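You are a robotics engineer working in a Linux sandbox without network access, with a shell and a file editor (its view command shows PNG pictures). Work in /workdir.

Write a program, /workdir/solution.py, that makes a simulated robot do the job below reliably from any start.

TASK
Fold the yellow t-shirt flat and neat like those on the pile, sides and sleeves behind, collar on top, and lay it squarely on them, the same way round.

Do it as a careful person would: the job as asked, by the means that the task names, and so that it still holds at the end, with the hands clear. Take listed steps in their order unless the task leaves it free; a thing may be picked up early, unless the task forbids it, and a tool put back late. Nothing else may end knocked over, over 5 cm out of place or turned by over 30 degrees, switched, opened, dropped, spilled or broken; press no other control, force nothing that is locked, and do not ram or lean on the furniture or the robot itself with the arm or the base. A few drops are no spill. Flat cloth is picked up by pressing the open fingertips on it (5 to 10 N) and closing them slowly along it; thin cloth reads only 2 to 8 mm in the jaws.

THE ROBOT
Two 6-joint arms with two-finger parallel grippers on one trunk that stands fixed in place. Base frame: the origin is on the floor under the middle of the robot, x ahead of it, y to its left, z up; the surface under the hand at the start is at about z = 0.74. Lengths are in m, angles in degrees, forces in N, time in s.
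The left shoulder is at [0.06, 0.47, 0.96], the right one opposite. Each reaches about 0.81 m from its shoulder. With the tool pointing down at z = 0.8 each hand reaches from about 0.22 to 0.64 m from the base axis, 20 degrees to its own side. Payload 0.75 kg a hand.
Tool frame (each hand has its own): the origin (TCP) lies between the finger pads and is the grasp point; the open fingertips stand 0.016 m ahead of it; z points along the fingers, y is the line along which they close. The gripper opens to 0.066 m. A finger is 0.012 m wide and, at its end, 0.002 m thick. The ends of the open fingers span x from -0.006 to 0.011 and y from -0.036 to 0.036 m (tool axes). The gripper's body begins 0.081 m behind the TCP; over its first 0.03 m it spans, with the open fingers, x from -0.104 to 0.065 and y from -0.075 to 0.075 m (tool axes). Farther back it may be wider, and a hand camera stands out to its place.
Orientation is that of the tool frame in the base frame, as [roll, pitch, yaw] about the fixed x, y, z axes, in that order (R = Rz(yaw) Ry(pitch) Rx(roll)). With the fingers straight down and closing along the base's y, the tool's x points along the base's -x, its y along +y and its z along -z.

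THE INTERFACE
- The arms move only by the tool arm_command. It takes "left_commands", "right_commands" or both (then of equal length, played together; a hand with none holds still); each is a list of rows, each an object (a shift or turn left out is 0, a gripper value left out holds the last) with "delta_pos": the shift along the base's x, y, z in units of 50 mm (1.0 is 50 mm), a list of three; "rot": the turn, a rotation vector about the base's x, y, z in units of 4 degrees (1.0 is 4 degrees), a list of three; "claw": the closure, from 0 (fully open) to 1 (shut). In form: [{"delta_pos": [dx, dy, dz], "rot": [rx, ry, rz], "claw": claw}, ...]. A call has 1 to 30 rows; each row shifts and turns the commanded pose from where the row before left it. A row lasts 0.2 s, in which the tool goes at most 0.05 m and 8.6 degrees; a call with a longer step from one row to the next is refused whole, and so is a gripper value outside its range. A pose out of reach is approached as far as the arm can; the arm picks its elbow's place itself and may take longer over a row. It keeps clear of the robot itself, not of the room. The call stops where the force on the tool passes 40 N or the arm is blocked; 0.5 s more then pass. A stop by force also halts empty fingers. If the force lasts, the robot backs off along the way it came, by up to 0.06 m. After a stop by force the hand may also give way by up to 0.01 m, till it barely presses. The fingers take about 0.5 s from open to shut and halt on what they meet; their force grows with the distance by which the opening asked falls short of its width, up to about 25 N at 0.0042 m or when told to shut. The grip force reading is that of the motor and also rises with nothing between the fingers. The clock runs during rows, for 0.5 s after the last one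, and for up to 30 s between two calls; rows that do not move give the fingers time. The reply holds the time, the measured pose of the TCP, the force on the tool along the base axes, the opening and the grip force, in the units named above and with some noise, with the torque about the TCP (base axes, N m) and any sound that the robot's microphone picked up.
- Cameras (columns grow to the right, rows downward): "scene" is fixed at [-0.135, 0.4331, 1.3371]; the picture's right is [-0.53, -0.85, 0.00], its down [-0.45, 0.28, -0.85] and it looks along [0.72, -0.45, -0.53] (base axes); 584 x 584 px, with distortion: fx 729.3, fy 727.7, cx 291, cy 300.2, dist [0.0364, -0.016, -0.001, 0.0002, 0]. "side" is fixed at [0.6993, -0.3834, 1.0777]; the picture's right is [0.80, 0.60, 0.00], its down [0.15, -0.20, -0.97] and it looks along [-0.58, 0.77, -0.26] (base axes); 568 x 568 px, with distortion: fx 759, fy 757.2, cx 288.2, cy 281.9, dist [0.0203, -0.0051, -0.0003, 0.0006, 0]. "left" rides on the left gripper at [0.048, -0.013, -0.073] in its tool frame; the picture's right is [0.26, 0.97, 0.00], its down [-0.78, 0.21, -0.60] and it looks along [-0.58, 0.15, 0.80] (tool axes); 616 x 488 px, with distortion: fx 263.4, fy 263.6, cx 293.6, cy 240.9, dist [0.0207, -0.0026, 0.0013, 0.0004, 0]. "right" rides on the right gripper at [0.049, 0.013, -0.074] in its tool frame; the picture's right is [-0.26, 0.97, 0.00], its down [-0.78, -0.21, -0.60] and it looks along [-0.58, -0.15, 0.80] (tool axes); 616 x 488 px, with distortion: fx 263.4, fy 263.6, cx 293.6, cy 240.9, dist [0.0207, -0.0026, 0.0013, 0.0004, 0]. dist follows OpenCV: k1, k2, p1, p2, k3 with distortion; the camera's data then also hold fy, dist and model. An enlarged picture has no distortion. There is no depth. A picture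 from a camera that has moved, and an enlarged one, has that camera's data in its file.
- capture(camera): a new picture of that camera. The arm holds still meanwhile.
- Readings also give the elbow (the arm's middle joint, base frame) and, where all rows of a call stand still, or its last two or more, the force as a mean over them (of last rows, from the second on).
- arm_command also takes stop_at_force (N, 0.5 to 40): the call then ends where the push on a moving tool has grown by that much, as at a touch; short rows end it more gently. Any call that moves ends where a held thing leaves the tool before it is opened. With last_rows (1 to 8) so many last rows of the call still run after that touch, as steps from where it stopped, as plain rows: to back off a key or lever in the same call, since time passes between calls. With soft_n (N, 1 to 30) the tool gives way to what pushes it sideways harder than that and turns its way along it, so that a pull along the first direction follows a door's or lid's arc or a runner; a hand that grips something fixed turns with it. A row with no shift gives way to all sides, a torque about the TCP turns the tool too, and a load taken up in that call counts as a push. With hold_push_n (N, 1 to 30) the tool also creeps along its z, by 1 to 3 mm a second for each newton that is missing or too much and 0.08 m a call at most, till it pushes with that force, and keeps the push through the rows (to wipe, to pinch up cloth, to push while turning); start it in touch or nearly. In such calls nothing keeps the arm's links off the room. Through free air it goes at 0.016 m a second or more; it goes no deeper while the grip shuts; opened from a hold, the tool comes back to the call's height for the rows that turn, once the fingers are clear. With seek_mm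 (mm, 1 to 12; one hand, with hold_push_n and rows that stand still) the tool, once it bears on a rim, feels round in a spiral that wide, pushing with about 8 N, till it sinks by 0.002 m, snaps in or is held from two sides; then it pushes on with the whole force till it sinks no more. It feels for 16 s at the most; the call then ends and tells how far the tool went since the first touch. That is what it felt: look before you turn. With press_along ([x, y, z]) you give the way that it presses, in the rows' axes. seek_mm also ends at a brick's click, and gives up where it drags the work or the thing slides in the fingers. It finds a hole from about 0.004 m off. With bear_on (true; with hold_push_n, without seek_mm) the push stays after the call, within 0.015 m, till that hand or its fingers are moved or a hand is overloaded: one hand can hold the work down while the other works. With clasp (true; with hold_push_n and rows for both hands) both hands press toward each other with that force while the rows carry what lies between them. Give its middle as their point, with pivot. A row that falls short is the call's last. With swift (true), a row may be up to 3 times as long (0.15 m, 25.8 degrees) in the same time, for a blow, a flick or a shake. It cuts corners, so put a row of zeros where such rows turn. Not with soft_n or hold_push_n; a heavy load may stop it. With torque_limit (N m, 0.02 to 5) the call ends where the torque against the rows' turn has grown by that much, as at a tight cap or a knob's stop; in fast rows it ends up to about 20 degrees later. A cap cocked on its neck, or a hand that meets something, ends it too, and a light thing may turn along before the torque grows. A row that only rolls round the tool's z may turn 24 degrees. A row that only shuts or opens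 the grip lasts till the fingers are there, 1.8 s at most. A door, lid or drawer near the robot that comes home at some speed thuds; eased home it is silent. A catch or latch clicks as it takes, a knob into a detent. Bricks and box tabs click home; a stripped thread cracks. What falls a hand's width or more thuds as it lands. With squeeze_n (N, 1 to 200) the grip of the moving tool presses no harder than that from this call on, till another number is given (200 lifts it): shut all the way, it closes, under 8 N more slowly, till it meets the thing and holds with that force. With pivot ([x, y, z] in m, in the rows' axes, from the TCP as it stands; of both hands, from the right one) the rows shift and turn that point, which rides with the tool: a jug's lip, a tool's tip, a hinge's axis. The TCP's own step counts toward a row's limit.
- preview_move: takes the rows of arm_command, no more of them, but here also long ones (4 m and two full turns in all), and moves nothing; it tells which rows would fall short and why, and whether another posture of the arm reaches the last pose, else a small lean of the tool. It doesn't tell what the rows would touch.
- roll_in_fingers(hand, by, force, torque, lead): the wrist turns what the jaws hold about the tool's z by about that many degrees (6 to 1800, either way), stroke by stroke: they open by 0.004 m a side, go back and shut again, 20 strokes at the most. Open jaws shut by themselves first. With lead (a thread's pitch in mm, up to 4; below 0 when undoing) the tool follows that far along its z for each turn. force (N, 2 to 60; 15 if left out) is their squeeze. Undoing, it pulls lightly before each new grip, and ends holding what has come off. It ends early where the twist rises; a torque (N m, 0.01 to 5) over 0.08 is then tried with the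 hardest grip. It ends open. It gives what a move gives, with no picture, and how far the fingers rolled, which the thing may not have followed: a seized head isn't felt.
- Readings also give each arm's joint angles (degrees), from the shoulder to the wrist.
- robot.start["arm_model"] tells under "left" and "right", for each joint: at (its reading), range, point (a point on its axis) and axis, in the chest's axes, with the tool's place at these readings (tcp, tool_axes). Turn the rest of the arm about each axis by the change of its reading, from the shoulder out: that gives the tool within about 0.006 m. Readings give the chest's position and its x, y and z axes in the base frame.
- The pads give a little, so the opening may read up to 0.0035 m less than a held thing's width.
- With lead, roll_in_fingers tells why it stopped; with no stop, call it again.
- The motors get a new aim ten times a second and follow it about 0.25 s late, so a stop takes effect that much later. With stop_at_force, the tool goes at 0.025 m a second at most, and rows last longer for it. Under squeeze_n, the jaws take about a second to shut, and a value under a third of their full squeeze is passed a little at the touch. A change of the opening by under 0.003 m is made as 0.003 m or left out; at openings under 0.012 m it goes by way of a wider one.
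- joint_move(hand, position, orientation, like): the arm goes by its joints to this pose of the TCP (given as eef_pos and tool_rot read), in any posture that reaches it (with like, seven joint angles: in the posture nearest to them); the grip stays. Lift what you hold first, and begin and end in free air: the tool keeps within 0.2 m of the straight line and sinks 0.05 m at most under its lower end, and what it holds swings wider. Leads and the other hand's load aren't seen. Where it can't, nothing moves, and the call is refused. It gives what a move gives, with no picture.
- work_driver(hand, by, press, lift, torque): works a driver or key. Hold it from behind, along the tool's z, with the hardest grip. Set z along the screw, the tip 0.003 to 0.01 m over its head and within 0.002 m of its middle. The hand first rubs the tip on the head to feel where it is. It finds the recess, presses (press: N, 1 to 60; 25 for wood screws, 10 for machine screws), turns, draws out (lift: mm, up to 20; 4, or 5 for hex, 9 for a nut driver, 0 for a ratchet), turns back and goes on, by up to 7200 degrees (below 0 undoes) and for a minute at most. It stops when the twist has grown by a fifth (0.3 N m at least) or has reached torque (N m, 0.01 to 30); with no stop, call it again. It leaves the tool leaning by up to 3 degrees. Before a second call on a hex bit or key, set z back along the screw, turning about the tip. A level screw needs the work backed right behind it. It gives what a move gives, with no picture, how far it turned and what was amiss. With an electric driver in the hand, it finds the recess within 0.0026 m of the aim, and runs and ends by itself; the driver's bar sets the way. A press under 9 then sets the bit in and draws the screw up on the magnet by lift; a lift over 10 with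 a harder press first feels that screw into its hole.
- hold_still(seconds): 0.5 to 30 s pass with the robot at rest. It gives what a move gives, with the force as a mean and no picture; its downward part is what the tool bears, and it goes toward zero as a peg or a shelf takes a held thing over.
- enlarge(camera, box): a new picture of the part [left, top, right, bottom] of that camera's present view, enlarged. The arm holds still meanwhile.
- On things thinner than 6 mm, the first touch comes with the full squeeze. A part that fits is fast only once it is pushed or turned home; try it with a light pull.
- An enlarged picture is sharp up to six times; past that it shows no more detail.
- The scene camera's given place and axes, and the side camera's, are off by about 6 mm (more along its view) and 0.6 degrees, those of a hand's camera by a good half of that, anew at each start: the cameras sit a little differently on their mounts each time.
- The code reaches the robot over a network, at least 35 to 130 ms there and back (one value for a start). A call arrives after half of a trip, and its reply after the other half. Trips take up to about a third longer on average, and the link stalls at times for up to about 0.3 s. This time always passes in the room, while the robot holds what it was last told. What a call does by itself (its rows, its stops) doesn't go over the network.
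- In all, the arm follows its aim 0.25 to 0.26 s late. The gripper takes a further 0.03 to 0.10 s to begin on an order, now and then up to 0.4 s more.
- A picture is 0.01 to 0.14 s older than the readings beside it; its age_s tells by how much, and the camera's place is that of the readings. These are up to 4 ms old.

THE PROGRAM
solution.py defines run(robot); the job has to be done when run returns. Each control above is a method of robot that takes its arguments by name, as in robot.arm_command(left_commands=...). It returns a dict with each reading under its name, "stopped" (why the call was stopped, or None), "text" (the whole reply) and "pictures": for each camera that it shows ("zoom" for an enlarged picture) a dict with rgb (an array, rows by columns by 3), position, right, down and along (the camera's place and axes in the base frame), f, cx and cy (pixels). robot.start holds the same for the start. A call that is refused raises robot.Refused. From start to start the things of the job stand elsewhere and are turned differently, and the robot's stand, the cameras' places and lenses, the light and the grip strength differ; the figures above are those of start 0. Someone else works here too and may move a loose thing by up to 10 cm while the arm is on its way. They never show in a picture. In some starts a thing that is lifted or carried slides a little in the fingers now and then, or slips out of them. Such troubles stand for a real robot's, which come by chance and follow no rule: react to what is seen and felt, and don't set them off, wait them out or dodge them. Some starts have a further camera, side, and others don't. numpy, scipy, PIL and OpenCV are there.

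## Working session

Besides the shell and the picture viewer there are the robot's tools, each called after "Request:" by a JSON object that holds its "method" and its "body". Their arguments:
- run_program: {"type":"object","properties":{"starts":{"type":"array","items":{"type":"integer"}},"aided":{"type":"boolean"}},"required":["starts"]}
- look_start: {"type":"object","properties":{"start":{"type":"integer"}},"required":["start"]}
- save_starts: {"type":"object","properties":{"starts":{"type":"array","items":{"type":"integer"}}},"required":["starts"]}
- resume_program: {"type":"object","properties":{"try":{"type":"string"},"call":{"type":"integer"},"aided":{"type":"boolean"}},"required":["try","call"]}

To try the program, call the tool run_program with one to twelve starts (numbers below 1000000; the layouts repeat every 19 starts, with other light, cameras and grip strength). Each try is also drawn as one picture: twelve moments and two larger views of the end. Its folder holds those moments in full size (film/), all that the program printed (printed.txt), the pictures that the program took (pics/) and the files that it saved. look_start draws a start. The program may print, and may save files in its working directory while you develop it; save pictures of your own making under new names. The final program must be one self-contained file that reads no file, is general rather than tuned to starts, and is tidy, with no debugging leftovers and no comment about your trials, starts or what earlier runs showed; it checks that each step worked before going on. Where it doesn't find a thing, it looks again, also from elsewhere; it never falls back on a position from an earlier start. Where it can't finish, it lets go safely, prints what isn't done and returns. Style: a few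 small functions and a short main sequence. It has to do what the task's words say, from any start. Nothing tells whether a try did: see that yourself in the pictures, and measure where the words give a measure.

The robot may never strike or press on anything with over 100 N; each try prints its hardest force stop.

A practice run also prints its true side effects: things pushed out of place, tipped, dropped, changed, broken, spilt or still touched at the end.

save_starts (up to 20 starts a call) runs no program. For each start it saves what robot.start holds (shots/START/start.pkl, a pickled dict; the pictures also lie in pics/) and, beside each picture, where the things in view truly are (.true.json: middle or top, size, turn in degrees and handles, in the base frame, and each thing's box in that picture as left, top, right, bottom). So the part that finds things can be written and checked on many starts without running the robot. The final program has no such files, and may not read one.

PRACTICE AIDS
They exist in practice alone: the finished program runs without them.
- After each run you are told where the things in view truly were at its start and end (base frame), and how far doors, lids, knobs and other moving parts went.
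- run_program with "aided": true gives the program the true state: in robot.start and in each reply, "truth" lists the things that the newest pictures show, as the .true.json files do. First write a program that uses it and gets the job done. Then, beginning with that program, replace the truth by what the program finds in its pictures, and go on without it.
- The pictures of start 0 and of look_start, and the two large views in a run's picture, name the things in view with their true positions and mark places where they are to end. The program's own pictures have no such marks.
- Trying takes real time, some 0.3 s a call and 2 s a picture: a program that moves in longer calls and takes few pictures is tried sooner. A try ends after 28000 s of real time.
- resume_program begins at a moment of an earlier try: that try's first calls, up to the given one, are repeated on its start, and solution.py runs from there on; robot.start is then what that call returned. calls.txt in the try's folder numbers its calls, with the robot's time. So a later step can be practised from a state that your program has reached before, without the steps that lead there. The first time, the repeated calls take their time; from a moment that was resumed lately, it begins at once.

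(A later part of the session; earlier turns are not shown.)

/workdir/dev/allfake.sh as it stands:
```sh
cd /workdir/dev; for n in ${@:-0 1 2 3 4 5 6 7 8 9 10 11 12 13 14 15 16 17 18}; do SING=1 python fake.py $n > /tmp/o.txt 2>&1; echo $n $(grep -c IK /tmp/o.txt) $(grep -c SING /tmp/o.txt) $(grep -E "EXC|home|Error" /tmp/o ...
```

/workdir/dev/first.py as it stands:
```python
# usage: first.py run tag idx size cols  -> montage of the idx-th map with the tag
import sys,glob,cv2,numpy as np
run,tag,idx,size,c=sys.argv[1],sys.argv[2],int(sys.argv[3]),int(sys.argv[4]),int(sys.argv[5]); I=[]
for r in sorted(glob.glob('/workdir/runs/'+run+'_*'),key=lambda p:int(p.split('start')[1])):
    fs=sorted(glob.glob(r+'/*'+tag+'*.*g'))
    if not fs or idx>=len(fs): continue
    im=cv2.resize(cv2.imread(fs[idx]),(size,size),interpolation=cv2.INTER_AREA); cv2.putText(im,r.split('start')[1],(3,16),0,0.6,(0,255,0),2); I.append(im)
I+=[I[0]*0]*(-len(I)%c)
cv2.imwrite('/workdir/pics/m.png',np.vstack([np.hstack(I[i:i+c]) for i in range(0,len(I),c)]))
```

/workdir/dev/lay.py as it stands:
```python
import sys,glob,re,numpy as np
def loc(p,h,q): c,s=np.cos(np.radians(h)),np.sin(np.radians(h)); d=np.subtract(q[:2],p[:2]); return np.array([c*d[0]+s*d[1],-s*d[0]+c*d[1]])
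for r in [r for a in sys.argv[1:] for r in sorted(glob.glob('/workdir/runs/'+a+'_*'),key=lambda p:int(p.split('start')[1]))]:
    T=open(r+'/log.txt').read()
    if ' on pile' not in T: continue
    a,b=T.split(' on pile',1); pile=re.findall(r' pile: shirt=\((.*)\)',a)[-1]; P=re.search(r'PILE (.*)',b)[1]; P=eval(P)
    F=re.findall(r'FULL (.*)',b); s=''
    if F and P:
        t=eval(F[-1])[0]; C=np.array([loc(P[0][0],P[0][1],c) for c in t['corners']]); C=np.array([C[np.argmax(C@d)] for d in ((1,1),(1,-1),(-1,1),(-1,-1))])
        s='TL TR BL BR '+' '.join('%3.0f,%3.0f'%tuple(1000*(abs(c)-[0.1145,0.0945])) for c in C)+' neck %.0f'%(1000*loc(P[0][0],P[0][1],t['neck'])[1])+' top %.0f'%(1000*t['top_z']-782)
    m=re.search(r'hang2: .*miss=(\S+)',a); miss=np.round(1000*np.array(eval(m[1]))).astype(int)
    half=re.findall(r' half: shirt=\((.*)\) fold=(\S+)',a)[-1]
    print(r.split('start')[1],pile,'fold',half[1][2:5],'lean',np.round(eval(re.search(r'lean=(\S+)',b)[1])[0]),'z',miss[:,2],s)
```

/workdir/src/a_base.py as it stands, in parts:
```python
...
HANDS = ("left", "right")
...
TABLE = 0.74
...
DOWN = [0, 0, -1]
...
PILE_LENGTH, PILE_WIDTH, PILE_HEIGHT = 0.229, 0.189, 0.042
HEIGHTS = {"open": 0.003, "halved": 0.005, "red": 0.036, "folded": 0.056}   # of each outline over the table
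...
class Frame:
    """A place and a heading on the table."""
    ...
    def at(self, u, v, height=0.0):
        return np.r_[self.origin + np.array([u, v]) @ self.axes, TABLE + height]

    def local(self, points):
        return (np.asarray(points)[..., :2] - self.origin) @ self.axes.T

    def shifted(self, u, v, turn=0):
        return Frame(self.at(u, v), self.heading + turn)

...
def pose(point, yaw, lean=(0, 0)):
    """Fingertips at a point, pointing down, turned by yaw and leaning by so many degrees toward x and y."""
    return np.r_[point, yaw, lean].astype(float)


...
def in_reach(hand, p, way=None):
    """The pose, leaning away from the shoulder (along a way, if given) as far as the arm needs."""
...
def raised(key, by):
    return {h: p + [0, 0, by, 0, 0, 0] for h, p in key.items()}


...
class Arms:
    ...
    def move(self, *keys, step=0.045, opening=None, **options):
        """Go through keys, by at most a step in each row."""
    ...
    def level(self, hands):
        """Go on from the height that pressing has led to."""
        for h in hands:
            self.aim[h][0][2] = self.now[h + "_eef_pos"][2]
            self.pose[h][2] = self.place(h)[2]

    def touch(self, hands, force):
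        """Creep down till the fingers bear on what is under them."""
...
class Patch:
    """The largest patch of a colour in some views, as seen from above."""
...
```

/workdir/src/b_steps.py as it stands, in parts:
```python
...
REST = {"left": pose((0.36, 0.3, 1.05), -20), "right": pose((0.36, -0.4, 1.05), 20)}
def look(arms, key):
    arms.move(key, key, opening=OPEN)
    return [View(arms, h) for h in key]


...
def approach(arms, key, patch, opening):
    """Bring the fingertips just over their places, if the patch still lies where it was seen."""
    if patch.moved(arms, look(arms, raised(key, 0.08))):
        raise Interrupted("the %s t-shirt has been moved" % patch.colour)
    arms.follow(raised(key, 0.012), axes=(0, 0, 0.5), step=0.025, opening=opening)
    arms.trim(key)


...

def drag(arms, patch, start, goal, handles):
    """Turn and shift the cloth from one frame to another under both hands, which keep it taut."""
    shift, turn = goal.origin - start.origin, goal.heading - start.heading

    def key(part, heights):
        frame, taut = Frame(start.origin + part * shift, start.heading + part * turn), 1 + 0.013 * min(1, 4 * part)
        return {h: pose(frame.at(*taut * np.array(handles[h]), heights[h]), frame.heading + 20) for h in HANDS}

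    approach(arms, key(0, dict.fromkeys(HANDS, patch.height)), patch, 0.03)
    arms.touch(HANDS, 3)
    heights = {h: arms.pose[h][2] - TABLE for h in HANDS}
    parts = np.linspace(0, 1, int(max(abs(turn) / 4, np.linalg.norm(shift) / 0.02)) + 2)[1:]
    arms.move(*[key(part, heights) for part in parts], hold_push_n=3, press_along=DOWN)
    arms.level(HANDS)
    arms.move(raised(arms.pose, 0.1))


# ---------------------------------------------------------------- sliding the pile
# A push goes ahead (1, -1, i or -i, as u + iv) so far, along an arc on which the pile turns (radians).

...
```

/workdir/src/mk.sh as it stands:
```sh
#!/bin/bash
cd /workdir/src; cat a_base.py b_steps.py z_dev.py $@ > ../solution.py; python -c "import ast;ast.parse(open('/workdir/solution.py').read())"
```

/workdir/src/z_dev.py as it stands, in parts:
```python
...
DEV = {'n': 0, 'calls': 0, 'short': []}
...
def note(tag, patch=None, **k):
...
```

View /workdir/pics/m.png

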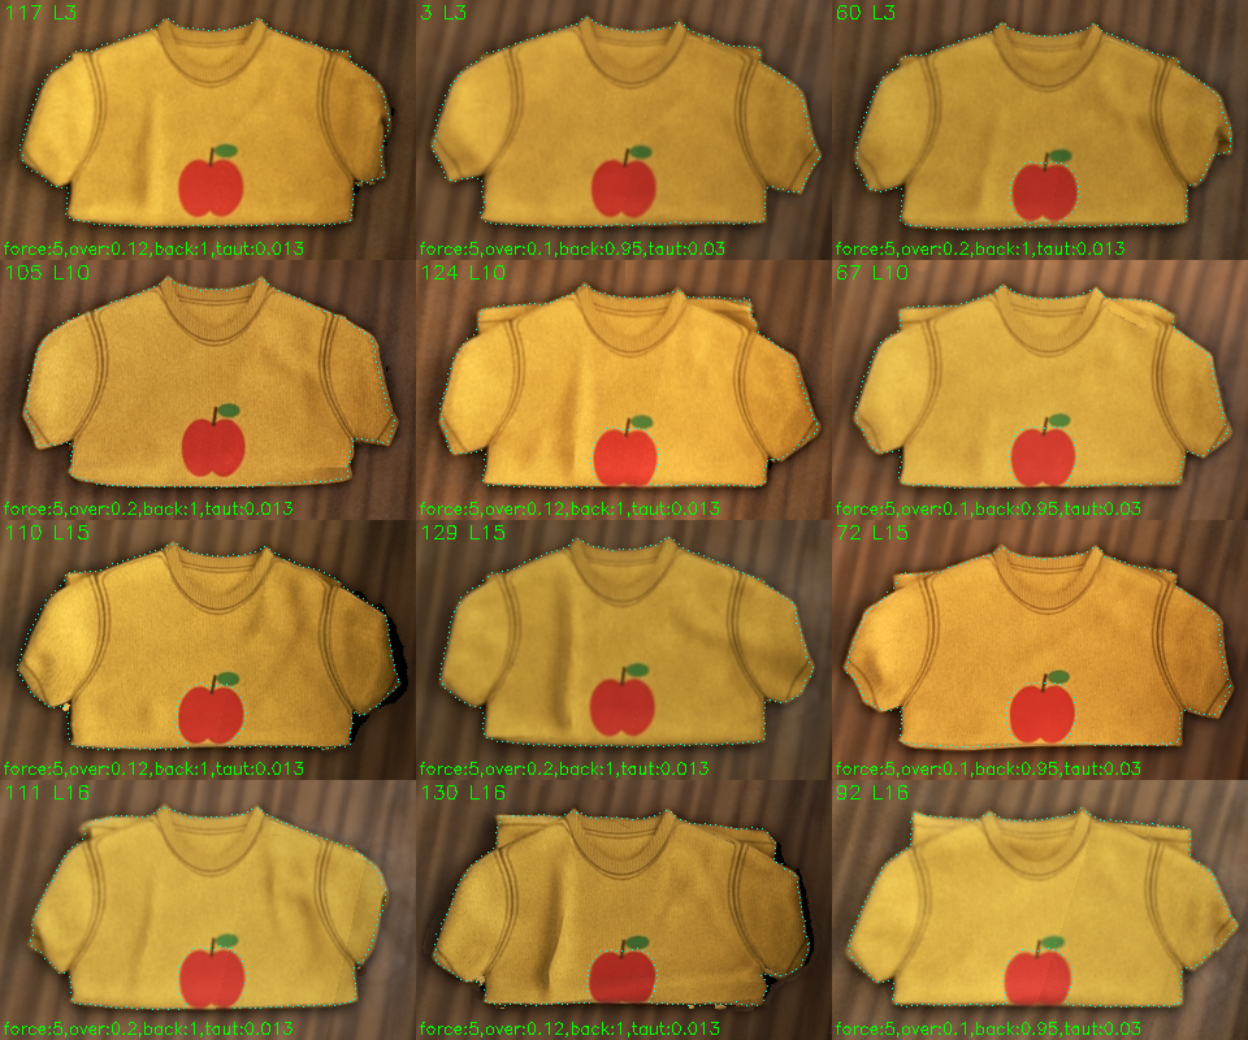

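```bash
cd /workdir; python - <<'E'
s=open('src/b_steps.py').read()
old=s[s.index('def drag(arms'):s.index('# ---------------------------------------------------------------- sliding the pile')]
new='''def drag(arms, patch, start, goal, handles):
    """Turn and shift the cloth under both hands, which keep it taut; a short way back smooths it again."""
    shift, turn = goal.origin - start.origin, goal.heading - start.heading

    def key(part, heights):
        frame, taut = Frame(start.origin + part * shift, start.heading + part * turn), 1 + 0.03 * min(1, 4 * part)
        return {h: pose(frame.at(*taut * np.array(handles[h]), heights[h]), frame.heading + 20) for h in HANDS}

    approach(arms, key(0, dict.fromkeys(HANDS, patch.height)), patch, 0.03)
    arms.touch(HANDS, 5)
    heights = {h: arms.pose[h][2] - TABLE for h in HANDS}
    count = int(max(abs(turn) / 4, np.linalg.norm(shift) / 0.02)) + 2
    parts = np.r_[np.linspace(0, 1.14, count)[1:], np.linspace(1.14, 0.99, 5)[1:]]
    arms.move(*[key(part, heights) for part in parts], hold_push_n=5, press_along=DOWN)
    arms.level(HANDS)
    arms.move(raised(arms.pose, 0.1))


'''
s=s.replace(old,new); open('src/b_steps.py','w').write(s)
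E
cat > src/d2.py <<'E'
def variants(n): return dict(n=n)
SNAP=()
_fetch=fetch_pile
def fetch_pile(arms, pile):
    _fetch(arms, pile)
    arms.move({"right": REST["right"]})
    top=pile.frame
    for v,back,up in ((0.05,0.04,0.12),(-0.075,0.04,0.12)):
        rel=in_reach("left", pose(top.at(-0.094, v, PILE_HEIGHT+0.03), top.heading, np.array([14, 15]) @ top.axes))
        p=pose(top.at(-0.094-back, v, PILE_HEIGHT+up), top.heading, rel[4:])
        views=look(arms, {"left": p}); patch=Patch(arms, views, "red", HEIGHTS["red"]); uv=top.local(patch.edge)
        half=np.array([pile.top.length, pile.top.width])/2
        def mis(x): return (np.abs(top.shifted(x[0],x[1],x[2]).local(patch.edge))-half).max(1)
        x=least_squares(mis,[0,0,0],x_scale=[0.01,0.01,2],loss="cauchy",f_scale=0.003).x
        near=uv[(uv[:,0]>-0.09)&(uv[:,0]<-0.03)]
        note("leftsees", fit=x, at=top.local(top.shifted(*x).at(-0.094,0)), n=len(uv), sides=[np.median(near[near[:,1]>0.05][:,1]) if (near[:,1]>0.05).any() else 0, np.median(near[near[:,1]<-0.05][:,1]) if (near[:,1]<-0.05).any() else 0], lean=arms.pose["left"][4:])
        cv2.imwrite('cam_left_%02d_see.jpg'%DEV['n'], views[0].rgb[:,:,::-1])
    arms.move({"left": REST["left"]})
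E
bash src/mk.sh d2.py; bash dev/allfake.sh 1 16; grep -E "leftsees|Error|IK" /tmp/fk/log.txt /tmp/o.txt
```

```text
1 0 0 home miss [-0.005 0. ] 0 R(0,1)0.14/37 R(0,1)0.20/-49 | L(0,-1)0.10/30 R(0,-1)0.32/-0 R(0,1)0.07/-17
16 0 0 home miss [-0.001 0.001] -1 R(0,1)0.26/-0 R(0,1)0.11/-27 | L(0,-1)0.09/27 R(0,-1)0.28/0
/tmp/fk/log.txt:#93 t95 leftsees: fit=[0.0005,-0.0014,-0.2021] at=[-0.0935,-0.0011] n=264.0 sides=[0.0928,-0.0936] lean=[19.2291,7.4706]
/tmp/fk/log.txt:#95 t97 leftsees: fit=[0.0006,-0.0006,0.1877] at=[-0.0934,-0.0009] n=294.0 sides=[0.0922,-0.0944] lean=[28.7841,-19.9404]
```

Request:
{"method": "run_program", "body": {"starts": [130,111,124,110,117,122,112,118,119,120,116,114], "aided": true}}

```text
start 130: the program ran to its end; ended at 243 s after 199 calls; force stops 0; side effects: none; picture: runs/049_start130/film.png
truly, at the start (base frame, m): yellow t-shirt middle [0.464, -0.076, 0.742], its own corners (two of the hem, then the upper outer ends) [[0.248, 0.11, 0.742], [0.219, -0.222, 0.742], [0.557, -0.337, 0.743], [0.6, 0.166, 0.743]], the middle of its top edge [0.666, -0.093, 0.742], 100% lying open; folded red t-shirt middle [0.445, -0.492, 0.771], turned -79.0 degrees; folded teal t-shirt middle [0.445, -0.482, 0.75], turned -81.0 degrees
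truly, at the end (base frame, m): yellow t-shirt middle [0.444, -0.501, 0.792], its own corners (two of the hem, then the upper outer ends) [[0.542, -0.457, 0.783], [0.536, -0.513, 0.783], [0.473, -0.454, 0.797], [0.492, -0.53, 0.783]], the middle of its top edge [0.554, -0.495, 0.788], 28% lying open; folded red t-shirt middle [0.452, -0.511, 0.771], turned -81.0 degrees; folded teal t-shirt middle [0.451, -0.496, 0.75], turned -85.0 degrees

start 111: the program ran to its end; ended at 238 s after 196 calls; force stops 0; side effects: none; picture: runs/049_start111/film.png
truly, at the start (base frame, m): yellow t-shirt middle [0.464, -0.076, 0.742], its own corners (two of the hem, then the upper outer ends) [[0.248, 0.11, 0.742], [0.219, -0.222, 0.742], [0.557, -0.337, 0.743], [0.6, 0.166, 0.743]], the middle of its top edge [0.666, -0.093, 0.742], 100% lying open; folded red t-shirt middle [0.446, -0.491, 0.771], turned -79.0 degrees; folded teal t-shirt middle [0.445, -0.482, 0.75], turned -81.0 degrees
truly, at the end (base frame, m): yellow t-shirt middle [0.445, -0.498, 0.793], its own corners (two of the hem, then the upper outer ends) [[0.552, -0.458, 0.783], [0.536, -0.505, 0.783], [0.461, -0.448, 0.796], [0.478, -0.535, 0.783]], the middle of its top edge [0.55, -0.494, 0.791], 27% lying open; folded red t-shirt middle [0.451, -0.51, 0.771], turned -83.0 degrees; folded teal t-shirt middle [0.452, -0.496, 0.75], turned -85.0 degrees

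start 124: the program ran to its end; ended at 212 s after 179 calls; force stops 0; side effects: none; picture: runs/049_start124/film.png
truly, at the start (base frame, m): yellow t-shirt middle [0.424, 0.115, 0.742], its own corners (two of the hem, then the upper outer ends) [[0.181, 0.265, 0.742], [0.205, -0.067, 0.742], [0.557, -0.128, 0.743], [0.521, 0.375, 0.743]], the middle of its top edge [0.626, 0.13, 0.742], 100% lying open; folded red t-shirt middle [0.33, -0.399, 0.771], turned -86.0 degrees; folded teal t-shirt middle [0.331, -0.394, 0.75], turned -89.0 degrees
truly, at the end (base frame, m): yellow t-shirt middle [0.314, -0.412, 0.793], its own corners (two of the hem, then the upper outer ends) [[0.409, -0.396, 0.783], [0.417, -0.441, 0.783], [0.309, -0.365, 0.792], [0.35, -0.432, 0.782]], the middle of its top edge [0.426, -0.422, 0.791], 29% lying open; folded red t-shirt middle [0.332, -0.412, 0.771], turned -91.0 degrees; folded teal t-shirt middle [0.331, -0.413, 0.75], turned -92.0 degrees

start 110: the program ran to its end; ended at 244 s after 210 calls; force stops 0; side effects: none; picture: runs/049_start110/film.png
truly, at the start (base frame, m): yellow t-shirt middle [0.47, -0.056, 0.742], its own corners (two of the hem, then the upper outer ends) [[0.194, 0.017, 0.742], [0.313, -0.294, 0.742], [0.667, -0.251, 0.743], [0.486, 0.221, 0.743]], the middle of its top edge [0.659, 0.017, 0.742], 100% lying open; folded red t-shirt middle [0.5, -0.512, 0.771], turned -97.0 degrees; folded teal t-shirt middle [0.498, -0.514, 0.75], turned -99.0 degrees
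truly, at the end (base frame, m): yellow t-shirt middle [0.485, -0.516, 0.793], its own corners (two of the hem, then the upper outer ends) [[0.595, -0.509, 0.783], [0.568, -0.54, 0.788], [0.474, -0.469, 0.792], [0.553, -0.558, 0.787]], the middle of its top edge [0.593, -0.541, 0.784], 28% lying open; folded red t-shirt middle [0.484, -0.52, 0.771], turned -94.0 degrees; folded teal t-shirt middle [0.482, -0.52, 0.75], turned -94.0 degrees

start 117: the program ran to its end; ended at 238 s after 200 calls; force stops 0; side effects: none; picture: runs/049_start117/film.png
truly, at the start (base frame, m): yellow t-shirt middle [0.473, 0.047, 0.742], its own corners (two of the hem, then the upper outer ends) [[0.234, 0.202, 0.742], [0.25, -0.13, 0.742], [0.6, -0.199, 0.743], [0.575, 0.305, 0.743]], the middle of its top edge [0.676, 0.057, 0.742], 100% lying open
truly, at the end (base frame, m): yellow t-shirt middle [0.408, -0.477, 0.793], its own corners (two of the hem, then the upper outer ends) [[0.513, -0.485, 0.783], [0.478, -0.521, 0.783], [0.429, -0.44, 0.791], [0.453, -0.52, 0.782]], the middle of its top edge [0.513, -0.518, 0.783], 28% lying open; folded red t-shirt middle [0.413, -0.479, 0.771], turned -104.0 degrees; folded teal t-shirt middle [0.414, -0.482, 0.75], turned -104.0 degrees

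start 122: the program ran to its end; ended at 236 s after 195 calls; force stops 0; side effects: none; picture: runs/049_start122/film.png
truly, at the start (base frame, m): yellow t-shirt middle [0.465, 0.096, 0.742], its own corners (two of the hem, then the upper outer ends) [[0.242, 0.273, 0.742], [0.226, -0.059, 0.742], [0.567, -0.162, 0.743], [0.592, 0.342, 0.743]], the middle of its top edge [0.668, 0.086, 0.742], 100% lying open; folded red t-shirt middle [0.384, -0.378, 0.771], turned -58.0 degrees; folded teal t-shirt middle [0.379, -0.379, 0.75], turned -61.0 degrees
truly, at the end (base frame, m): yellow t-shirt middle [0.39, -0.361, 0.793], its own corners (two of the hem, then the upper outer ends) [[0.467, -0.281, 0.783], [0.486, -0.333, 0.783], [0.394, -0.322, 0.802], [0.441, -0.376, 0.783]], the middle of its top edge [0.493, -0.319, 0.788], 28% lying open; folded red t-shirt middle [0.398, -0.364, 0.771], turned -63.0 degrees; folded teal t-shirt middle [0.395, -0.367, 0.75], turned -65.0 degrees

start 112: the program ran to its end; ended at 252 s after 214 calls; force stops 0; side effects: none; picture: runs/049_start112/film.png
truly, at the start (base frame, m): yellow t-shirt middle [0.469, 0.026, 0.742], its own corners (two of the hem, then the upper outer ends) [[0.316, 0.268, 0.742], [0.192, -0.041, 0.742], [0.48, -0.25, 0.743], [0.67, 0.217, 0.743]], the middle of its top edge [0.657, -0.05, 0.742], 100% lying open; folded red t-shirt middle [0.502, -0.394, 0.771], turned -76.0 degrees; folded teal t-shirt middle [0.501, -0.385, 0.75], turned -79.0 degrees
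truly, at the end (base frame, m): yellow t-shirt middle [0.483, -0.39, 0.792], its own corners (two of the hem, then the upper outer ends) [[0.574, -0.318, 0.783], [0.571, -0.385, 0.783], [0.499, -0.347, 0.79], [0.527, -0.409, 0.782]], the middle of its top edge [0.593, -0.358, 0.787], 29% lying open; folded red t-shirt middle [0.497, -0.383, 0.771], turned -78.0 degrees; folded teal t-shirt middle [0.497, -0.378, 0.75], turned -77.0 degrees

start 118: the program ran to its end; ended at 256 s after 213 calls; force stops 0; side effects: none; picture: runs/049_start118/film.png
truly, at the start (base frame, m): yellow t-shirt middle [0.452, 0.077, 0.742], its own corners (two of the hem, then the upper outer ends) [[0.234, 0.26, 0.742], [0.209, -0.072, 0.742], [0.548, -0.184, 0.743], [0.585, 0.32, 0.743]], the middle of its top edge [0.654, 0.061, 0.742], 100% lying open
truly, at the end (base frame, m): yellow t-shirt middle [0.493, -0.351, 0.792], its own corners (two of the hem, then the upper outer ends) [[0.564, -0.293, 0.783], [0.575, -0.332, 0.783], [0.498, -0.315, 0.79], [0.559, -0.357, 0.782]], the middle of its top edge [0.6, -0.304, 0.783], 30% lying open; folded red t-shirt middle [0.513, -0.336, 0.771], turned -65.0 degrees; folded teal t-shirt middle [0.517, -0.336, 0.75], turned -65.0 degrees

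start 119: the program ran to its end; ended at 254 s after 208 calls; force stops 0; side effects: none; picture: runs/049_start119/film.png
truly, at the start (base frame, m): yellow t-shirt middle [0.461, -0.064, 0.742], its own corners (two of the hem, then the upper outer ends) [[0.253, 0.131, 0.742], [0.21, -0.199, 0.742], [0.542, -0.329, 0.743], [0.607, 0.172, 0.743]], the middle of its top edge [0.662, -0.09, 0.742], 100% lying open; folded red t-shirt middle [0.525, -0.506, 0.771], turned -81.0 degrees; folded teal t-shirt middle [0.525, -0.497, 0.75], turned -84.0 degrees
truly, at the end (base frame, m): yellow t-shirt middle [0.503, -0.504, 0.792], its own corners (two of the hem, then the upper outer ends) [[0.594, -0.469, 0.785], [0.587, -0.506, 0.783], [0.511, -0.448, 0.791], [0.562, -0.536, 0.783]], the middle of its top edge [0.619, -0.482, 0.783], 29% lying open; folded red t-shirt middle [0.523, -0.497, 0.771], turned -80.0 degrees; folded teal t-shirt middle [0.523, -0.49, 0.75], turned -81.0 degrees

start 120: the program ran to its end; ended at 264 s after 216 calls; force stops 0; side effects: none; picture: runs/049_start120/film.png
truly, at the start (base frame, m): yellow t-shirt middle [0.447, -0.054, 0.742], its own corners (two of the hem, then the upper outer ends) [[0.211, 0.105, 0.742], [0.221, -0.228, 0.742], [0.57, -0.303, 0.743], [0.554, 0.202, 0.743]], the middle of its top edge [0.65, -0.048, 0.742], 100% lying open; folded red t-shirt middle [0.458, -0.489, 0.771], turned -108.0 degrees; folded teal t-shirt middle [0.457, -0.484, 0.75], turned -111.0 degrees
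truly, at the end (base frame, m): yellow t-shirt middle [0.442, -0.474, 0.792], its own corners (two of the hem, then the upper outer ends) [[0.543, -0.476, 0.783], [0.53, -0.521, 0.783], [0.48, -0.434, 0.791], [0.47, -0.522, 0.783]], the middle of its top edge [0.549, -0.514, 0.79], 29% lying open; folded red t-shirt middle [0.454, -0.481, 0.771], turned -106.0 degrees; folded teal t-shirt middle [0.459, -0.483, 0.75], turned -106.0 degrees

start 116: the program ran to its end; ended at 242 s after 208 calls; force stops 0; side effects: none; picture: runs/049_start116/film.png
truly, at the start (base frame, m): yellow t-shirt middle [0.457, -0.081, 0.742], its own corners (two of the hem, then the upper outer ends) [[0.254, 0.119, 0.742], [0.203, -0.21, 0.742], [0.532, -0.348, 0.743], [0.609, 0.151, 0.743]], the middle of its top edge [0.657, -0.112, 0.742], 100% lying open; folded red t-shirt middle [0.334, -0.563, 0.771], turned -84.0 degrees; folded teal t-shirt middle [0.335, -0.556, 0.75], turned -86.0 degrees
truly, at the end (base frame, m): yellow t-shirt middle [0.343, -0.552, 0.794], its own corners (two of the hem, then the upper outer ends) [[0.44, -0.53, 0.783], [0.423, -0.566, 0.783], [0.354, -0.512, 0.791], [0.39, -0.585, 0.782]], the middle of its top edge [0.457, -0.534, 0.783], 28% lying open; folded red t-shirt middle [0.346, -0.55, 0.771], turned -84.0 degrees; folded teal t-shirt middle [0.349, -0.545, 0.75], turned -84.0 degrees

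start 114: the program ran to its end; ended at 255 s after 217 calls; force stops 1, the hardest at 40 N; side effects: none; picture: runs/049_start114/film.png
truly, at the start (base frame, m): yellow t-shirt middle [0.449, 0.12, 0.742], its own corners (two of the hem, then the upper outer ends) [[0.229, 0.302, 0.742], [0.207, -0.03, 0.742], [0.547, -0.139, 0.743], [0.58, 0.365, 0.743]], the middle of its top edge [0.652, 0.107, 0.742], 100% lying open; folded red t-shirt middle [0.517, -0.366, 0.771], turned -92.0 degrees; folded teal t-shirt middle [0.515, -0.365, 0.75], turned -95.0 degrees
truly, at the end (base frame, m): yellow t-shirt middle [0.506, -0.353, 0.793], its own corners (two of the hem, then the upper outer ends) [[0.613, -0.319, 0.783], [0.588, -0.362, 0.783], [0.529, -0.303, 0.793], [0.552, -0.386, 0.782]], the middle of its top edge [0.619, -0.364, 0.783], 28% lying open; folded red t-shirt middle [0.509, -0.357, 0.771], turned -90.0 degrees; folded teal t-shirt middle [0.511, -0.356, 0.75], turned -91.0 degrees
```

```bash
cd /workdir; python dev/lay.py 049; python dev/stick.py 049; python dev/first.py 049 result -1 330 4; for d in runs/049_*; do echo $d $(grep offset $d/log.txt | tail -1 | cut -d: -f2-); grep leftsees $d/log.txt | cut -d: -f2-; done; grep -E "again|NOTE|Not done" runs/049_*/log.txt | cut -c1-220
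```

```text
110 0.421 -0.117 -18.4 fold 211 lean [34. -8.] z [-16 -22] TL TR BL BR  -3,  6 -21, -6 -31, -2  -5,-14 neck -13 top 30
111 0.402 -0.121 -17.6 fold 217 lean [ 34. -10.] z [-14 -19] TL TR BL BR   3, -6 -22, -9 -18, 11 -10,-31 neck 2 top 30
112 0.425 -0.124 -16.2 fold 215 lean [ 37. -14.] z [-17 -19] TL TR BL BR -39, 17 -20, -7   7,-22   1,  1 neck 8 top 27
114 0.407 -0.116 -19.8 fold 213 lean [33. -7.] z [-13 -20] TL TR BL BR -13,  6 -18, -2 -17, -7  -1,-18 neck -5 top 30
116 0.376 -0.118 -18.7 fold 205 lean [31. -7.] z [-15 -18] TL TR BL BR  -6,  0 -17, -2 -10,-15   0, -6 neck 4 top 33
117 0.385 -0.122 -15.9 fold 209 lean [ 33. -12.] z [-17 -20] TL TR BL BR  -3, -4 -26,  2 -27, -5   1,-11 neck -13 top 37
118 0.422 -0.130 -24.1 fold 208 lean [36. -6.] z [-16 -20] TL TR BL BR -35, 11 -36, -2  15,-19  12, -6 neck -4 top 28
119 0.416 -0.117 -17.8 fold 210 lean [35. -9.] z [-16 -21] TL TR BL BR -30,  8 -25, -6  12,-16   8, -6 neck 1 top 28
120 0.410 -0.120 -18.0 fold 215 lean [ 35. -10.] z [-16 -16] TL TR BL BR -23,  5 -26, -3   3, -2  -1,-10 neck -6 top 27
122 0.387 -0.122 -14.5 fold 215 lean [ 33. -13.] z [-14 -15] TL TR BL BR -14,  5 -23, -2  -9,  5 -11,-18 neck -2 top 30
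124 0.376 -0.117 -20.5 fold 216 lean [31. -5.] z [-13 -17] TL TR BL BR -33,  6 -22, -9   2, -9   0,  0 neck -7 top 29
130 0.407 -0.120 -16.1 fold 218 lean [ 34. -11.] z [-13 -21] TL TR BL BR -18, 14 -31, -2 -14, 13  -4,-29 neck -0 top 26
110 body 225 x 182  full 244 x 190  out: collar  6 fold 14 left  4 right  4 fill 0.85
111 body 212 x 178  full 219 x 185  out: collar  5 fold  2 left  5 right  3 fill 0.93
112 body 217 x 187  full 230 x 196  out: collar 10 fold  3 left  6 right  3 fill 0.90
114 body 215 x 180  full 231 x 190  out: collar 12 fold  4 left  5 right  4 fill 0.88
116 body 225 x 181  full 245 x 189  out: collar 15 fold  5 left  3 right  5 fill 0.89
117 body 223 x 187  full 241 x 192  out: collar 14 fold  5 left  3 right  2 fill 0.89
118 body 219 x 186  full 234 x 202  out: collar 14 fold  2 left 11 right  6 fill 0.87
119 body 224 x 181  full 238 x 188  out: collar 11 fold  3 left  4 right  3 fill 0.91
120 body 218 x 182  full 231 x 187  out: collar 12 fold  2 left  2 right  2 fill 0.92
122 body 218 x 189  full 233 x 199  out: collar 11 fold  3 left  6 right  3 fill 0.89
124 body 218 x 187  full 233 x 194  out: collar 12 fold  3 left  2 right  4 fill 0.91
130 body 212 x 182  full 226 x 191  out: collar 11 fold  4 left  4 right  6 fill 0.89
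runs/049_start110 at=[0.0087,0.0032] turn=2.3621 corners=[[-0.0037,0.002],[0.0041,-0.0019],[0.0214,-0.0082],[0.0136,0.0083]]
 fit=[-0.0049,-0.0091,1.643] at=[-0.0989,-0.0118] n=227.0 sides=[0.0787,-0.0886] lean=[19.9787,6.34]
 fit=[-0.0042,-0.0001,-1.3304] at=[-0.0982,0.0021] n=265.0 sides=[0.0837,-0.0877] lean=[29.7695,-19.9384]
runs/049_start111 at=[0.0081,0.0136] turn=-3.7832 corners=[[-0.0081,-0.0225],[-0.0203,0.0189],[-0.0042,-0.0082],[0.0081,0.0046]]
 fit=[-0.0114,-0.0222,0.7635] at=[-0.1054,-0.0234] n=191.0 sides=[0.0678,0.0] lean=[19.2603,7.4117]
 fit=[-0.0121,-0.0207,-3.1819] at=[-0.106,-0.0155] n=286.0 sides=[0.0716,-0.1084] lean=[28.7938,-20.0068]
runs/049_start112 at=[-0.0053,-0.0005] turn=4.7414 corners=[[-0.0014,0.0126],[0.0147,-0.0076],[0.004,-0.0066],[-0.0121,0.0116]]
 fit=[-0.0043,0.003,2.4958] at=[-0.0982,-0.0011] n=240.0 sides=[0.0894,-0.0784] lean=[21.0272,4.3856]
 fit=[-0.0048,0.0111,-0.9909] at=[-0.0988,0.0127] n=248.0 sides=[0.088,-0.0766] lean=[30.9161,-22.9533]
runs/049_start114 at=[0.0047,0.0052] turn=-1.6107 corners=[[0.0002,-0.0081],[-0.0052,0.0088],[0.0041,-0.0015],[0.0095,0.0022]]
 fit=[0.0026,-0.0078,2.136] at=[-0.0913,-0.0113] n=221.0 sides=[0.0796,-0.0901] lean=[18.726,8.5019]
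 fit=[0.0012,-0.0053,-0.7231] at=[-0.0928,-0.0041] n=270.0 sides=[0.0782,-0.0938] lean=[28.3956,-17.7863]
runs/049_start116 at=[0.0077,-0.002] turn=1.8293 corners=[[-0.0025,0.0045],[0.0034,-0.0075],[0.0188,-0.0034],[0.0128,0.0004]]
 fit=[-0.0035,0.0002,2.4079] at=[-0.0975,-0.0038] n=226.0 sides=[0.0864,-0.0784] lean=[18.069,9.7216]
 fit=[-0.0033,0.0094,-0.5713] at=[-0.0973,0.0103] n=254.0 sides=[0.0889,-0.0785] lean=[26.6759,-16.9227]
runs/049_start117 at=[0.0046,0.0004] turn=-2.4701 corners=[[0.0049,-0.0038],[-0.0034,0.0073],[0.0058,0.0066],[0.0141,-0.003]]
 fit=[-0.0001,-0.0086,1.8671] at=[-0.094,-0.0116] n=229.0 sides=[0.0788,-0.0878] lean=[18.8596,7.8969]
 fit=[0.002,-0.0009,-1.3416] at=[-0.092,0.0013] n=253.0 sides=[0.0792,-0.0889] lean=[28.0357,-20.6915]
runs/049_start118 at=[-0.0114,-0.0006] turn=2.7129 corners=[[0.0103,0.0127],[0.0199,0.0002],[-0.003,0.0015],[-0.0125,0.0114]]
 fit=[-0.006,-0.0038,2.3838] at=[-0.0999,-0.0077] n=225.0 sides=[0.0844,-0.0825] lean=[20.8975,4.5136]
 fit=[-0.0063,0.0064,-1.4573] at=[-0.1003,0.0088] n=260.0 sides=[0.0861,-0.0823] lean=[29.8068,-19.9675]
runs/049_start119 at=[-0.0075,0.0013] turn=2.8295 corners=[[0.0087,0.0036],[0.018,-0.0057],[0.003,-0.0083],[-0.0063,0.0062]]
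 fit=[0.0044,0.0046,3.1594] at=[-0.0895,-0.0006] n=235.0 sides=[0.0917,-0.0774] lean=[19.8515,6.4967]
 fit=[0.001,0.0146,-0.0032] at=[-0.093,0.0146] n=249.0 sides=[0.0903,-0.0758] lean=[29.4748,-19.842]
runs/049_start120 at=[-0.0003,0.002] turn=-0.1617 corners=[[0.0011,-0.0015],[0.0006,0.0031],[0.0,-0.0009],[0.0006,0.0025]]
 fit=[-0.0011,-0.0062,1.9542] at=[-0.0951,-0.0094] n=231.0 sides=[0.0826,-0.0877] lean=[19.8382,6.4292]
 fit=[-0.0035,0.0027,-1.386] at=[-0.0975,0.005] n=263.0 sides=[0.084,-0.087] lean=[29.1989,-20.0032]
runs/049_start122 at=[0.0062,0.0057] turn=-1.3413 corners=[[-0.003,-0.0044],[-0.0076,0.0123],[0.0048,0.001],[0.0094,0.0069]]
 fit=[-0.0068,-0.0139,0.5379] at=[-0.1008,-0.0148] n=227.0 sides=[0.0739,-0.0951] lean=[19.028,7.4198]
 fit=[-0.0072,-0.0122,-2.7513] at=[-0.1011,-0.0077] n=262.0 sides=[0.0739,-0.0979] lean=[28.2235,-21.1698]
runs/049_start124 at=[-0.0063,-0.0012] turn=2.7459 corners=[[0.0022,0.0096],[0.0116,-0.0038],[-0.001,-0.0014],[-0.0103,0.0072]]
 fit=[-0.0001,0.0005,2.1952] at=[-0.094,-0.0031] n=221.0 sides=[0.0879,-0.0772] lean=[18.3672,9.1459]
 fit=[-0.0028,0.0084,-1.3963] at=[-0.0968,0.0107] n=258.0 sides=[0.0874,-0.0795] lean=[26.3609,-15.5948]
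runs/049_start130 at=[0.003,0.0121] turn=-4.4335 corners=[[0.0028,-0.0183],[-0.0123,0.0235],[-0.0062,-0.0008],[0.0089,0.006]]
 fit=[-0.0084,-0.0222,1.1701] at=[-0.1024,-0.0241] n=186.0 sides=[0.0682,0.0] lean=[19.4666,6.9835]
 fit=[-0.0101,-0.0203,-2.4818] at=[-0.104,-0.0163] n=284.0 sides=[0.068,-0.1086] lean=[29.4143,-21.3583]
runs/049_start114/log.txt:   NOTE stopped in row 3 (left hand): the force on the tool passed its limit at 40 N #168 [[0.356, -0.092, 0.758]]
runs/049_start114/log.txt:#168 t199 again: stopped in row 3 (left hand): the force on the tool passed its limit at 40 N (the readings are from after the stop); the commanded pose is now the measured one:
```

View /workdir/pics/m.png

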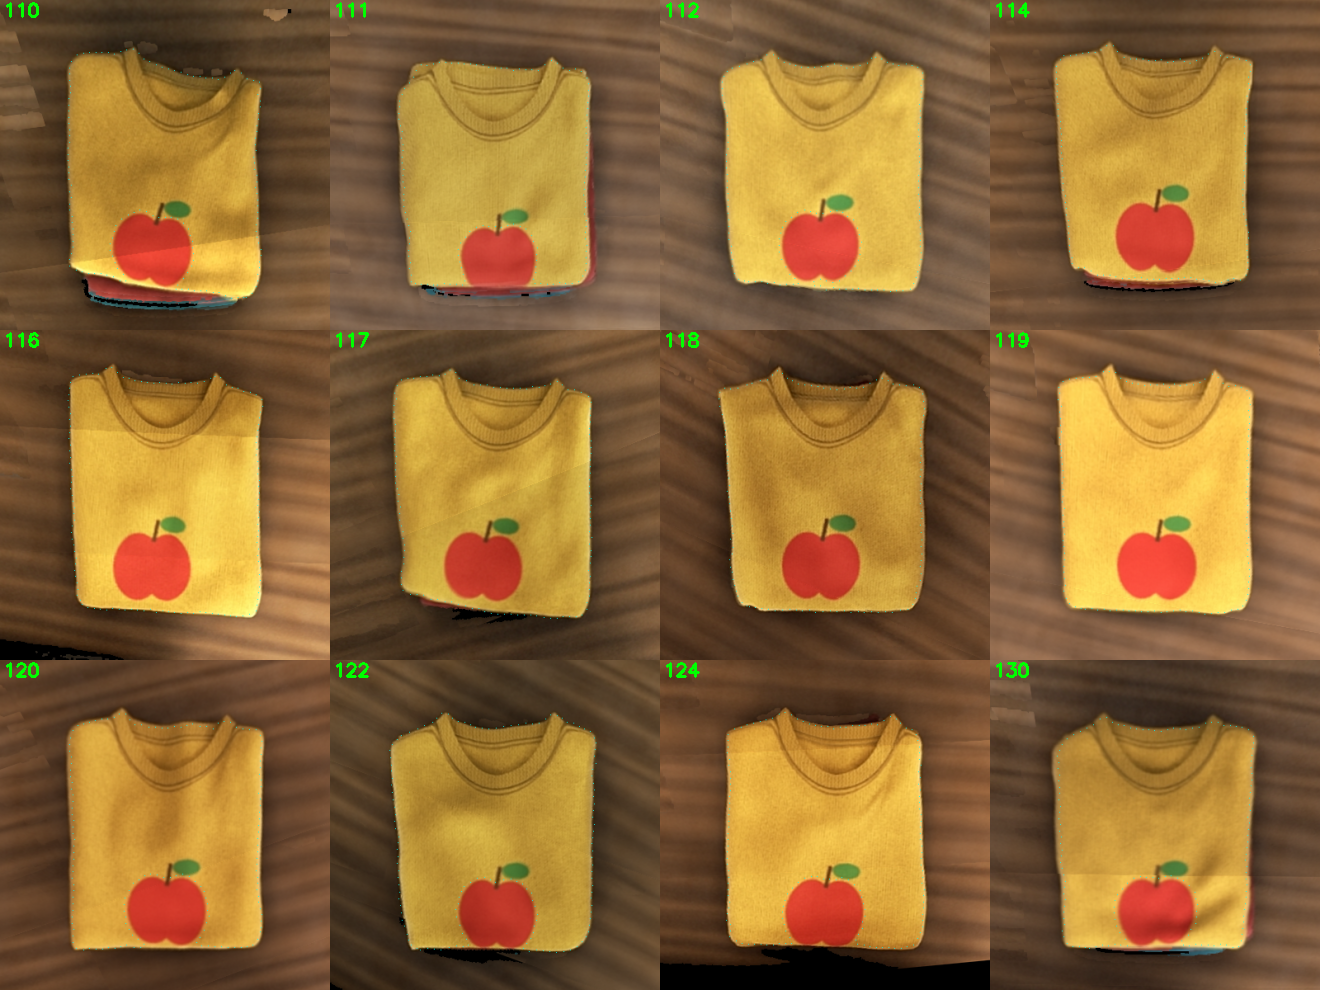

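```bash
cd /workdir; for r in 049_start110 044_start110 049_start117 044_start117 049_start112; do echo == $r; grep -A1 -E " half:| pinch:|hang2" runs/$r/log.txt | grep -vE "^--|push|pile:|hang1" | cut -c1-200 | tail -5; done; python - <<'E'
import cv2,glob,numpy as np
ims=[]
for r in sorted(glob.glob('runs/049_*')):
    f=sorted(glob.glob('%s/map_*half.png'%r))[-1]; im=cv2.imread(f)[100:300,40:360].copy(); cv2.putText(im,r[-3:],(2,14),0,0.5,(0,255,0),1); ims.append(im)
cv2.imwrite('pics/m.png',cv2.resize(np.vstack([np.hstack(ims[i:i+3]) for i in range(0,12,3)]),None,fx=1.3,fy=1.3))
E
python dev/pushes.py 049 | grep "L("; grep -A9 "push: hand=1" runs/049_start114/log.txt | cut -c1-150
```

```text
== 049_start110
   TRUE [[0.626,0.098,0.742],[0.307,0.052,0.745]] gap 0.322 sl [[0.267,0.151,0.741],[0.62,0.183,0.741]] neck [0.453,0.056,0.744] top 0.763
#118 t127 half: shirt=(0.407 0.486 -82.6) fold=0.2115 misfit=0.0182 area=0.0794
   TRUE [[0.626,0.098,0.742],[0.307,0.052,0.745]] gap 0.322 sl [[0.267,0.151,0.741],[0.62,0.183,0.741]] neck [0.453,0.056,0.744] top 0.763
#127 t139 pinch: widths=[0.0048,0.0065] miss=[[0.0007,-0.0012,-0.0003],[0.0042,0.0065,-0.0045]]
#128 t143 hang2: widths=[0.0043,0.006] miss=[[0.0059,0.0008,-0.0158],[0.0035,0.0091,-0.0215]] lean=[56.2171,12.3219]
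== 044_start110
   TRUE [[0.63,0.084,0.742],[0.311,0.042,0.745]] gap 0.322 sl [[0.278,0.121,0.741],[0.618,0.18,0.741]] neck [0.465,0.047,0.745] top 0.763
#114 t119 half: shirt=(0.409 0.477 -82.1) fold=0.2169 misfit=0.0191
   TRUE [[0.63,0.084,0.742],[0.311,0.042,0.745]] gap 0.322 sl [[0.278,0.121,0.741],[0.618,0.18,0.741]] neck [0.465,0.047,0.745] top 0.763
#123 t134 pinch: widths=[0.0068,0.0065] miss=[[0.0034,-0.001,0.0002],[0.0033,0.0068,-0.0047]]
#124 t140 hang2: widths=[0.0052,0.0049] miss=[[0.0058,-0.0003,-0.0131],[0.0026,0.0069,-0.0225]] lean=[56.3039,11.5031]
== 049_start117
   TRUE [[0.624,0.099,0.742],[0.299,0.056,0.742]] gap 0.328 sl [[0.249,0.144,0.741],[0.62,0.182,0.741]] neck [0.463,0.052,0.742] top 0.767
#121 t130 half: shirt=(0.408 0.481 -82.7) fold=0.2098 misfit=0.0085 area=0.084
   TRUE [[0.624,0.099,0.742],[0.299,0.056,0.742]] gap 0.328 sl [[0.249,0.144,0.741],[0.62,0.182,0.741]] neck [0.463,0.052,0.742] top 0.767
#130 t146 pinch: widths=[0.005,0.0062] miss=[[0.0014,-0.0012,0.0008],[0.0021,0.0063,-0.0026]]
#131 t151 hang2: widths=[0.0044,0.0051] miss=[[0.0003,-0.0006,-0.0168],[-0.0002,0.0069,-0.0203]] lean=[56.3154,6.384]
== 044_start117
   TRUE [[0.631,0.118,0.742],[0.313,0.053,0.742]] gap 0.325 sl [[0.265,0.111,0.741],[0.617,0.194,0.741]] neck [0.474,0.049,0.742] top 0.771
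#115 t117 half: shirt=(0.385 0.475 -78.4) fold=0.2108 misfit=0.0106
   TRUE [[0.631,0.118,0.742],[0.313,0.053,0.742]] gap 0.325 sl [[0.265,0.111,0.741],[0.617,0.194,0.741]] neck [0.474,0.049,0.742] top 0.771
#123 t132 pinch: widths=[0.0064,0.006] miss=[[0.0017,0.0014,-0.0],[0.0005,0.0068,-0.0029]]
#124 t138 hang2: widths=[0.0051,0.0058] miss=[[0.0014,-0.0025,-0.0141],[0.0013,0.005,-0.0179]] lean=[56.2879,6.3811]
== 049_start112
   TRUE [[0.608,0.089,0.742],[0.28,0.07,0.743]] gap 0.329 sl [[0.257,0.147,0.741],[0.617,0.193,0.741]] neck [0.454,0.061,0.742] top 0.771
#115 t126 half: shirt=(0.417 0.491 -85.3) fold=0.215 misfit=0.023 area=0.0767
   TRUE [[0.608,0.089,0.742],[0.28,0.07,0.743]] gap 0.329 sl [[0.257,0.147,0.741],[0.617,0.193,0.741]] neck [0.454,0.061,0.742] top 0.771
#126 t143 pinch: widths=[0.007,0.0063] miss=[[0.0052,-0.002,0.0019],[0.0029,0.0083,-0.0029]]
#127 t148 hang2: widths=[0.0063,0.0052] miss=[[0.0123,0.0056,-0.0167],[0.0018,0.0112,-0.0188]] lean=[59.828,12.0273]
   L(0,-1) 0.11/+31 T8: 8 1 9 15 l30 | err [(11, 9, -3), (11, 15, -4)]
   L(0,-1) 0.09/+25 T8: 6 7 6 5 l23 | err [(8, 12, 1), (9, 18, -2)]
   L(0,-1) 0.10/+24 T7: 5 5 4 4 l24 | err [(7, 3, -3), (7, 6, -3)]
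   L(0,-1) 0.11/+31 T4: 7 8 12 !!row 3  40 N #168 [[0.356, -0.092, 0.758]] | err [(14, 42, -4), (25, 46, -6)]
   L(0,-1) 0.09/ +6 T11: 6 6 6 6 l30 | err [(8, 1, -4), (7, -5, -4)]
   L(0,-1) 0.12/+34 T9: 4 4 4 5 l31 | err [(13, 14, -1), (15, 12, -1)]
   L(0,-1) 0.09/+25 T9: 5 0 4 13 l28 | err [(11, 6, -3), (15, 6, -3)]
   L(0,-1) 0.10/+28 T6: 7 6 11 12 l27 | err [(13, 4, -2), (13, 10, -4)]
   L(0,-1) 0.11/+31 T4: 7 8 5 5 l28 | err [(12, 9, 0), (20, 14, -1)]
   L(0,-1) 0.07/ +1 T6: 7 6 5 l31 | err [(2, 12, -3), (-1, 9, -4)]
   L(0,-1) 0.07/ +5 T5: 6 7 7 l27 | err [(6, 3, -2), (3, 0, -3)]
   L(0,-1) 0.08/+22 T8: 5 7 6 5 l21 | err [(10, 8, 0), (9, 18, -2)]
#154 t183 push: hand=1.0 ahead=[-0.0,-1.0] far=0.108 aside=0.0 turn=30.935 goal=(0.399 -0.224 11.3)
#161 t192 z0: z=0.0037
#163 t194 z: z=0.0102 lag=0.0039 f=[-6.0,6.0,1.0]
#164 t195 z: z=0.0116 lag=0.0031 f=[5.0,-0.0,7.0]
#165 t196 z: z=0.016 lag=-0.0009 f=[-4.0,12.0,9.0]
   NOTE stopped in row 3 (left hand): the force on the tool passed its limit at 40 N #168 [[0.356, -0.092, 0.758]]
#168 t199 again: stopped in row 3 (left hand): the force on the tool passed its limit at 40 N (the readings are from after the stop); the commanded po
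#175 t208 result: shirt=(0.413 -0.175 4.9) length=0.2336 width=0.1905
   TRUE [[0.511,-0.131,0.783],[0.492,-0.177,0.783]] gap 0.050 sl [[0.426,-0.125,0.793],[0.459,-0.205,0.782]] neck [0.522,-0.175,0.783] top 0.812
   PILE [([0.413, -0.182], 7.0), ([0.424, -0.178], 5.0)]
```

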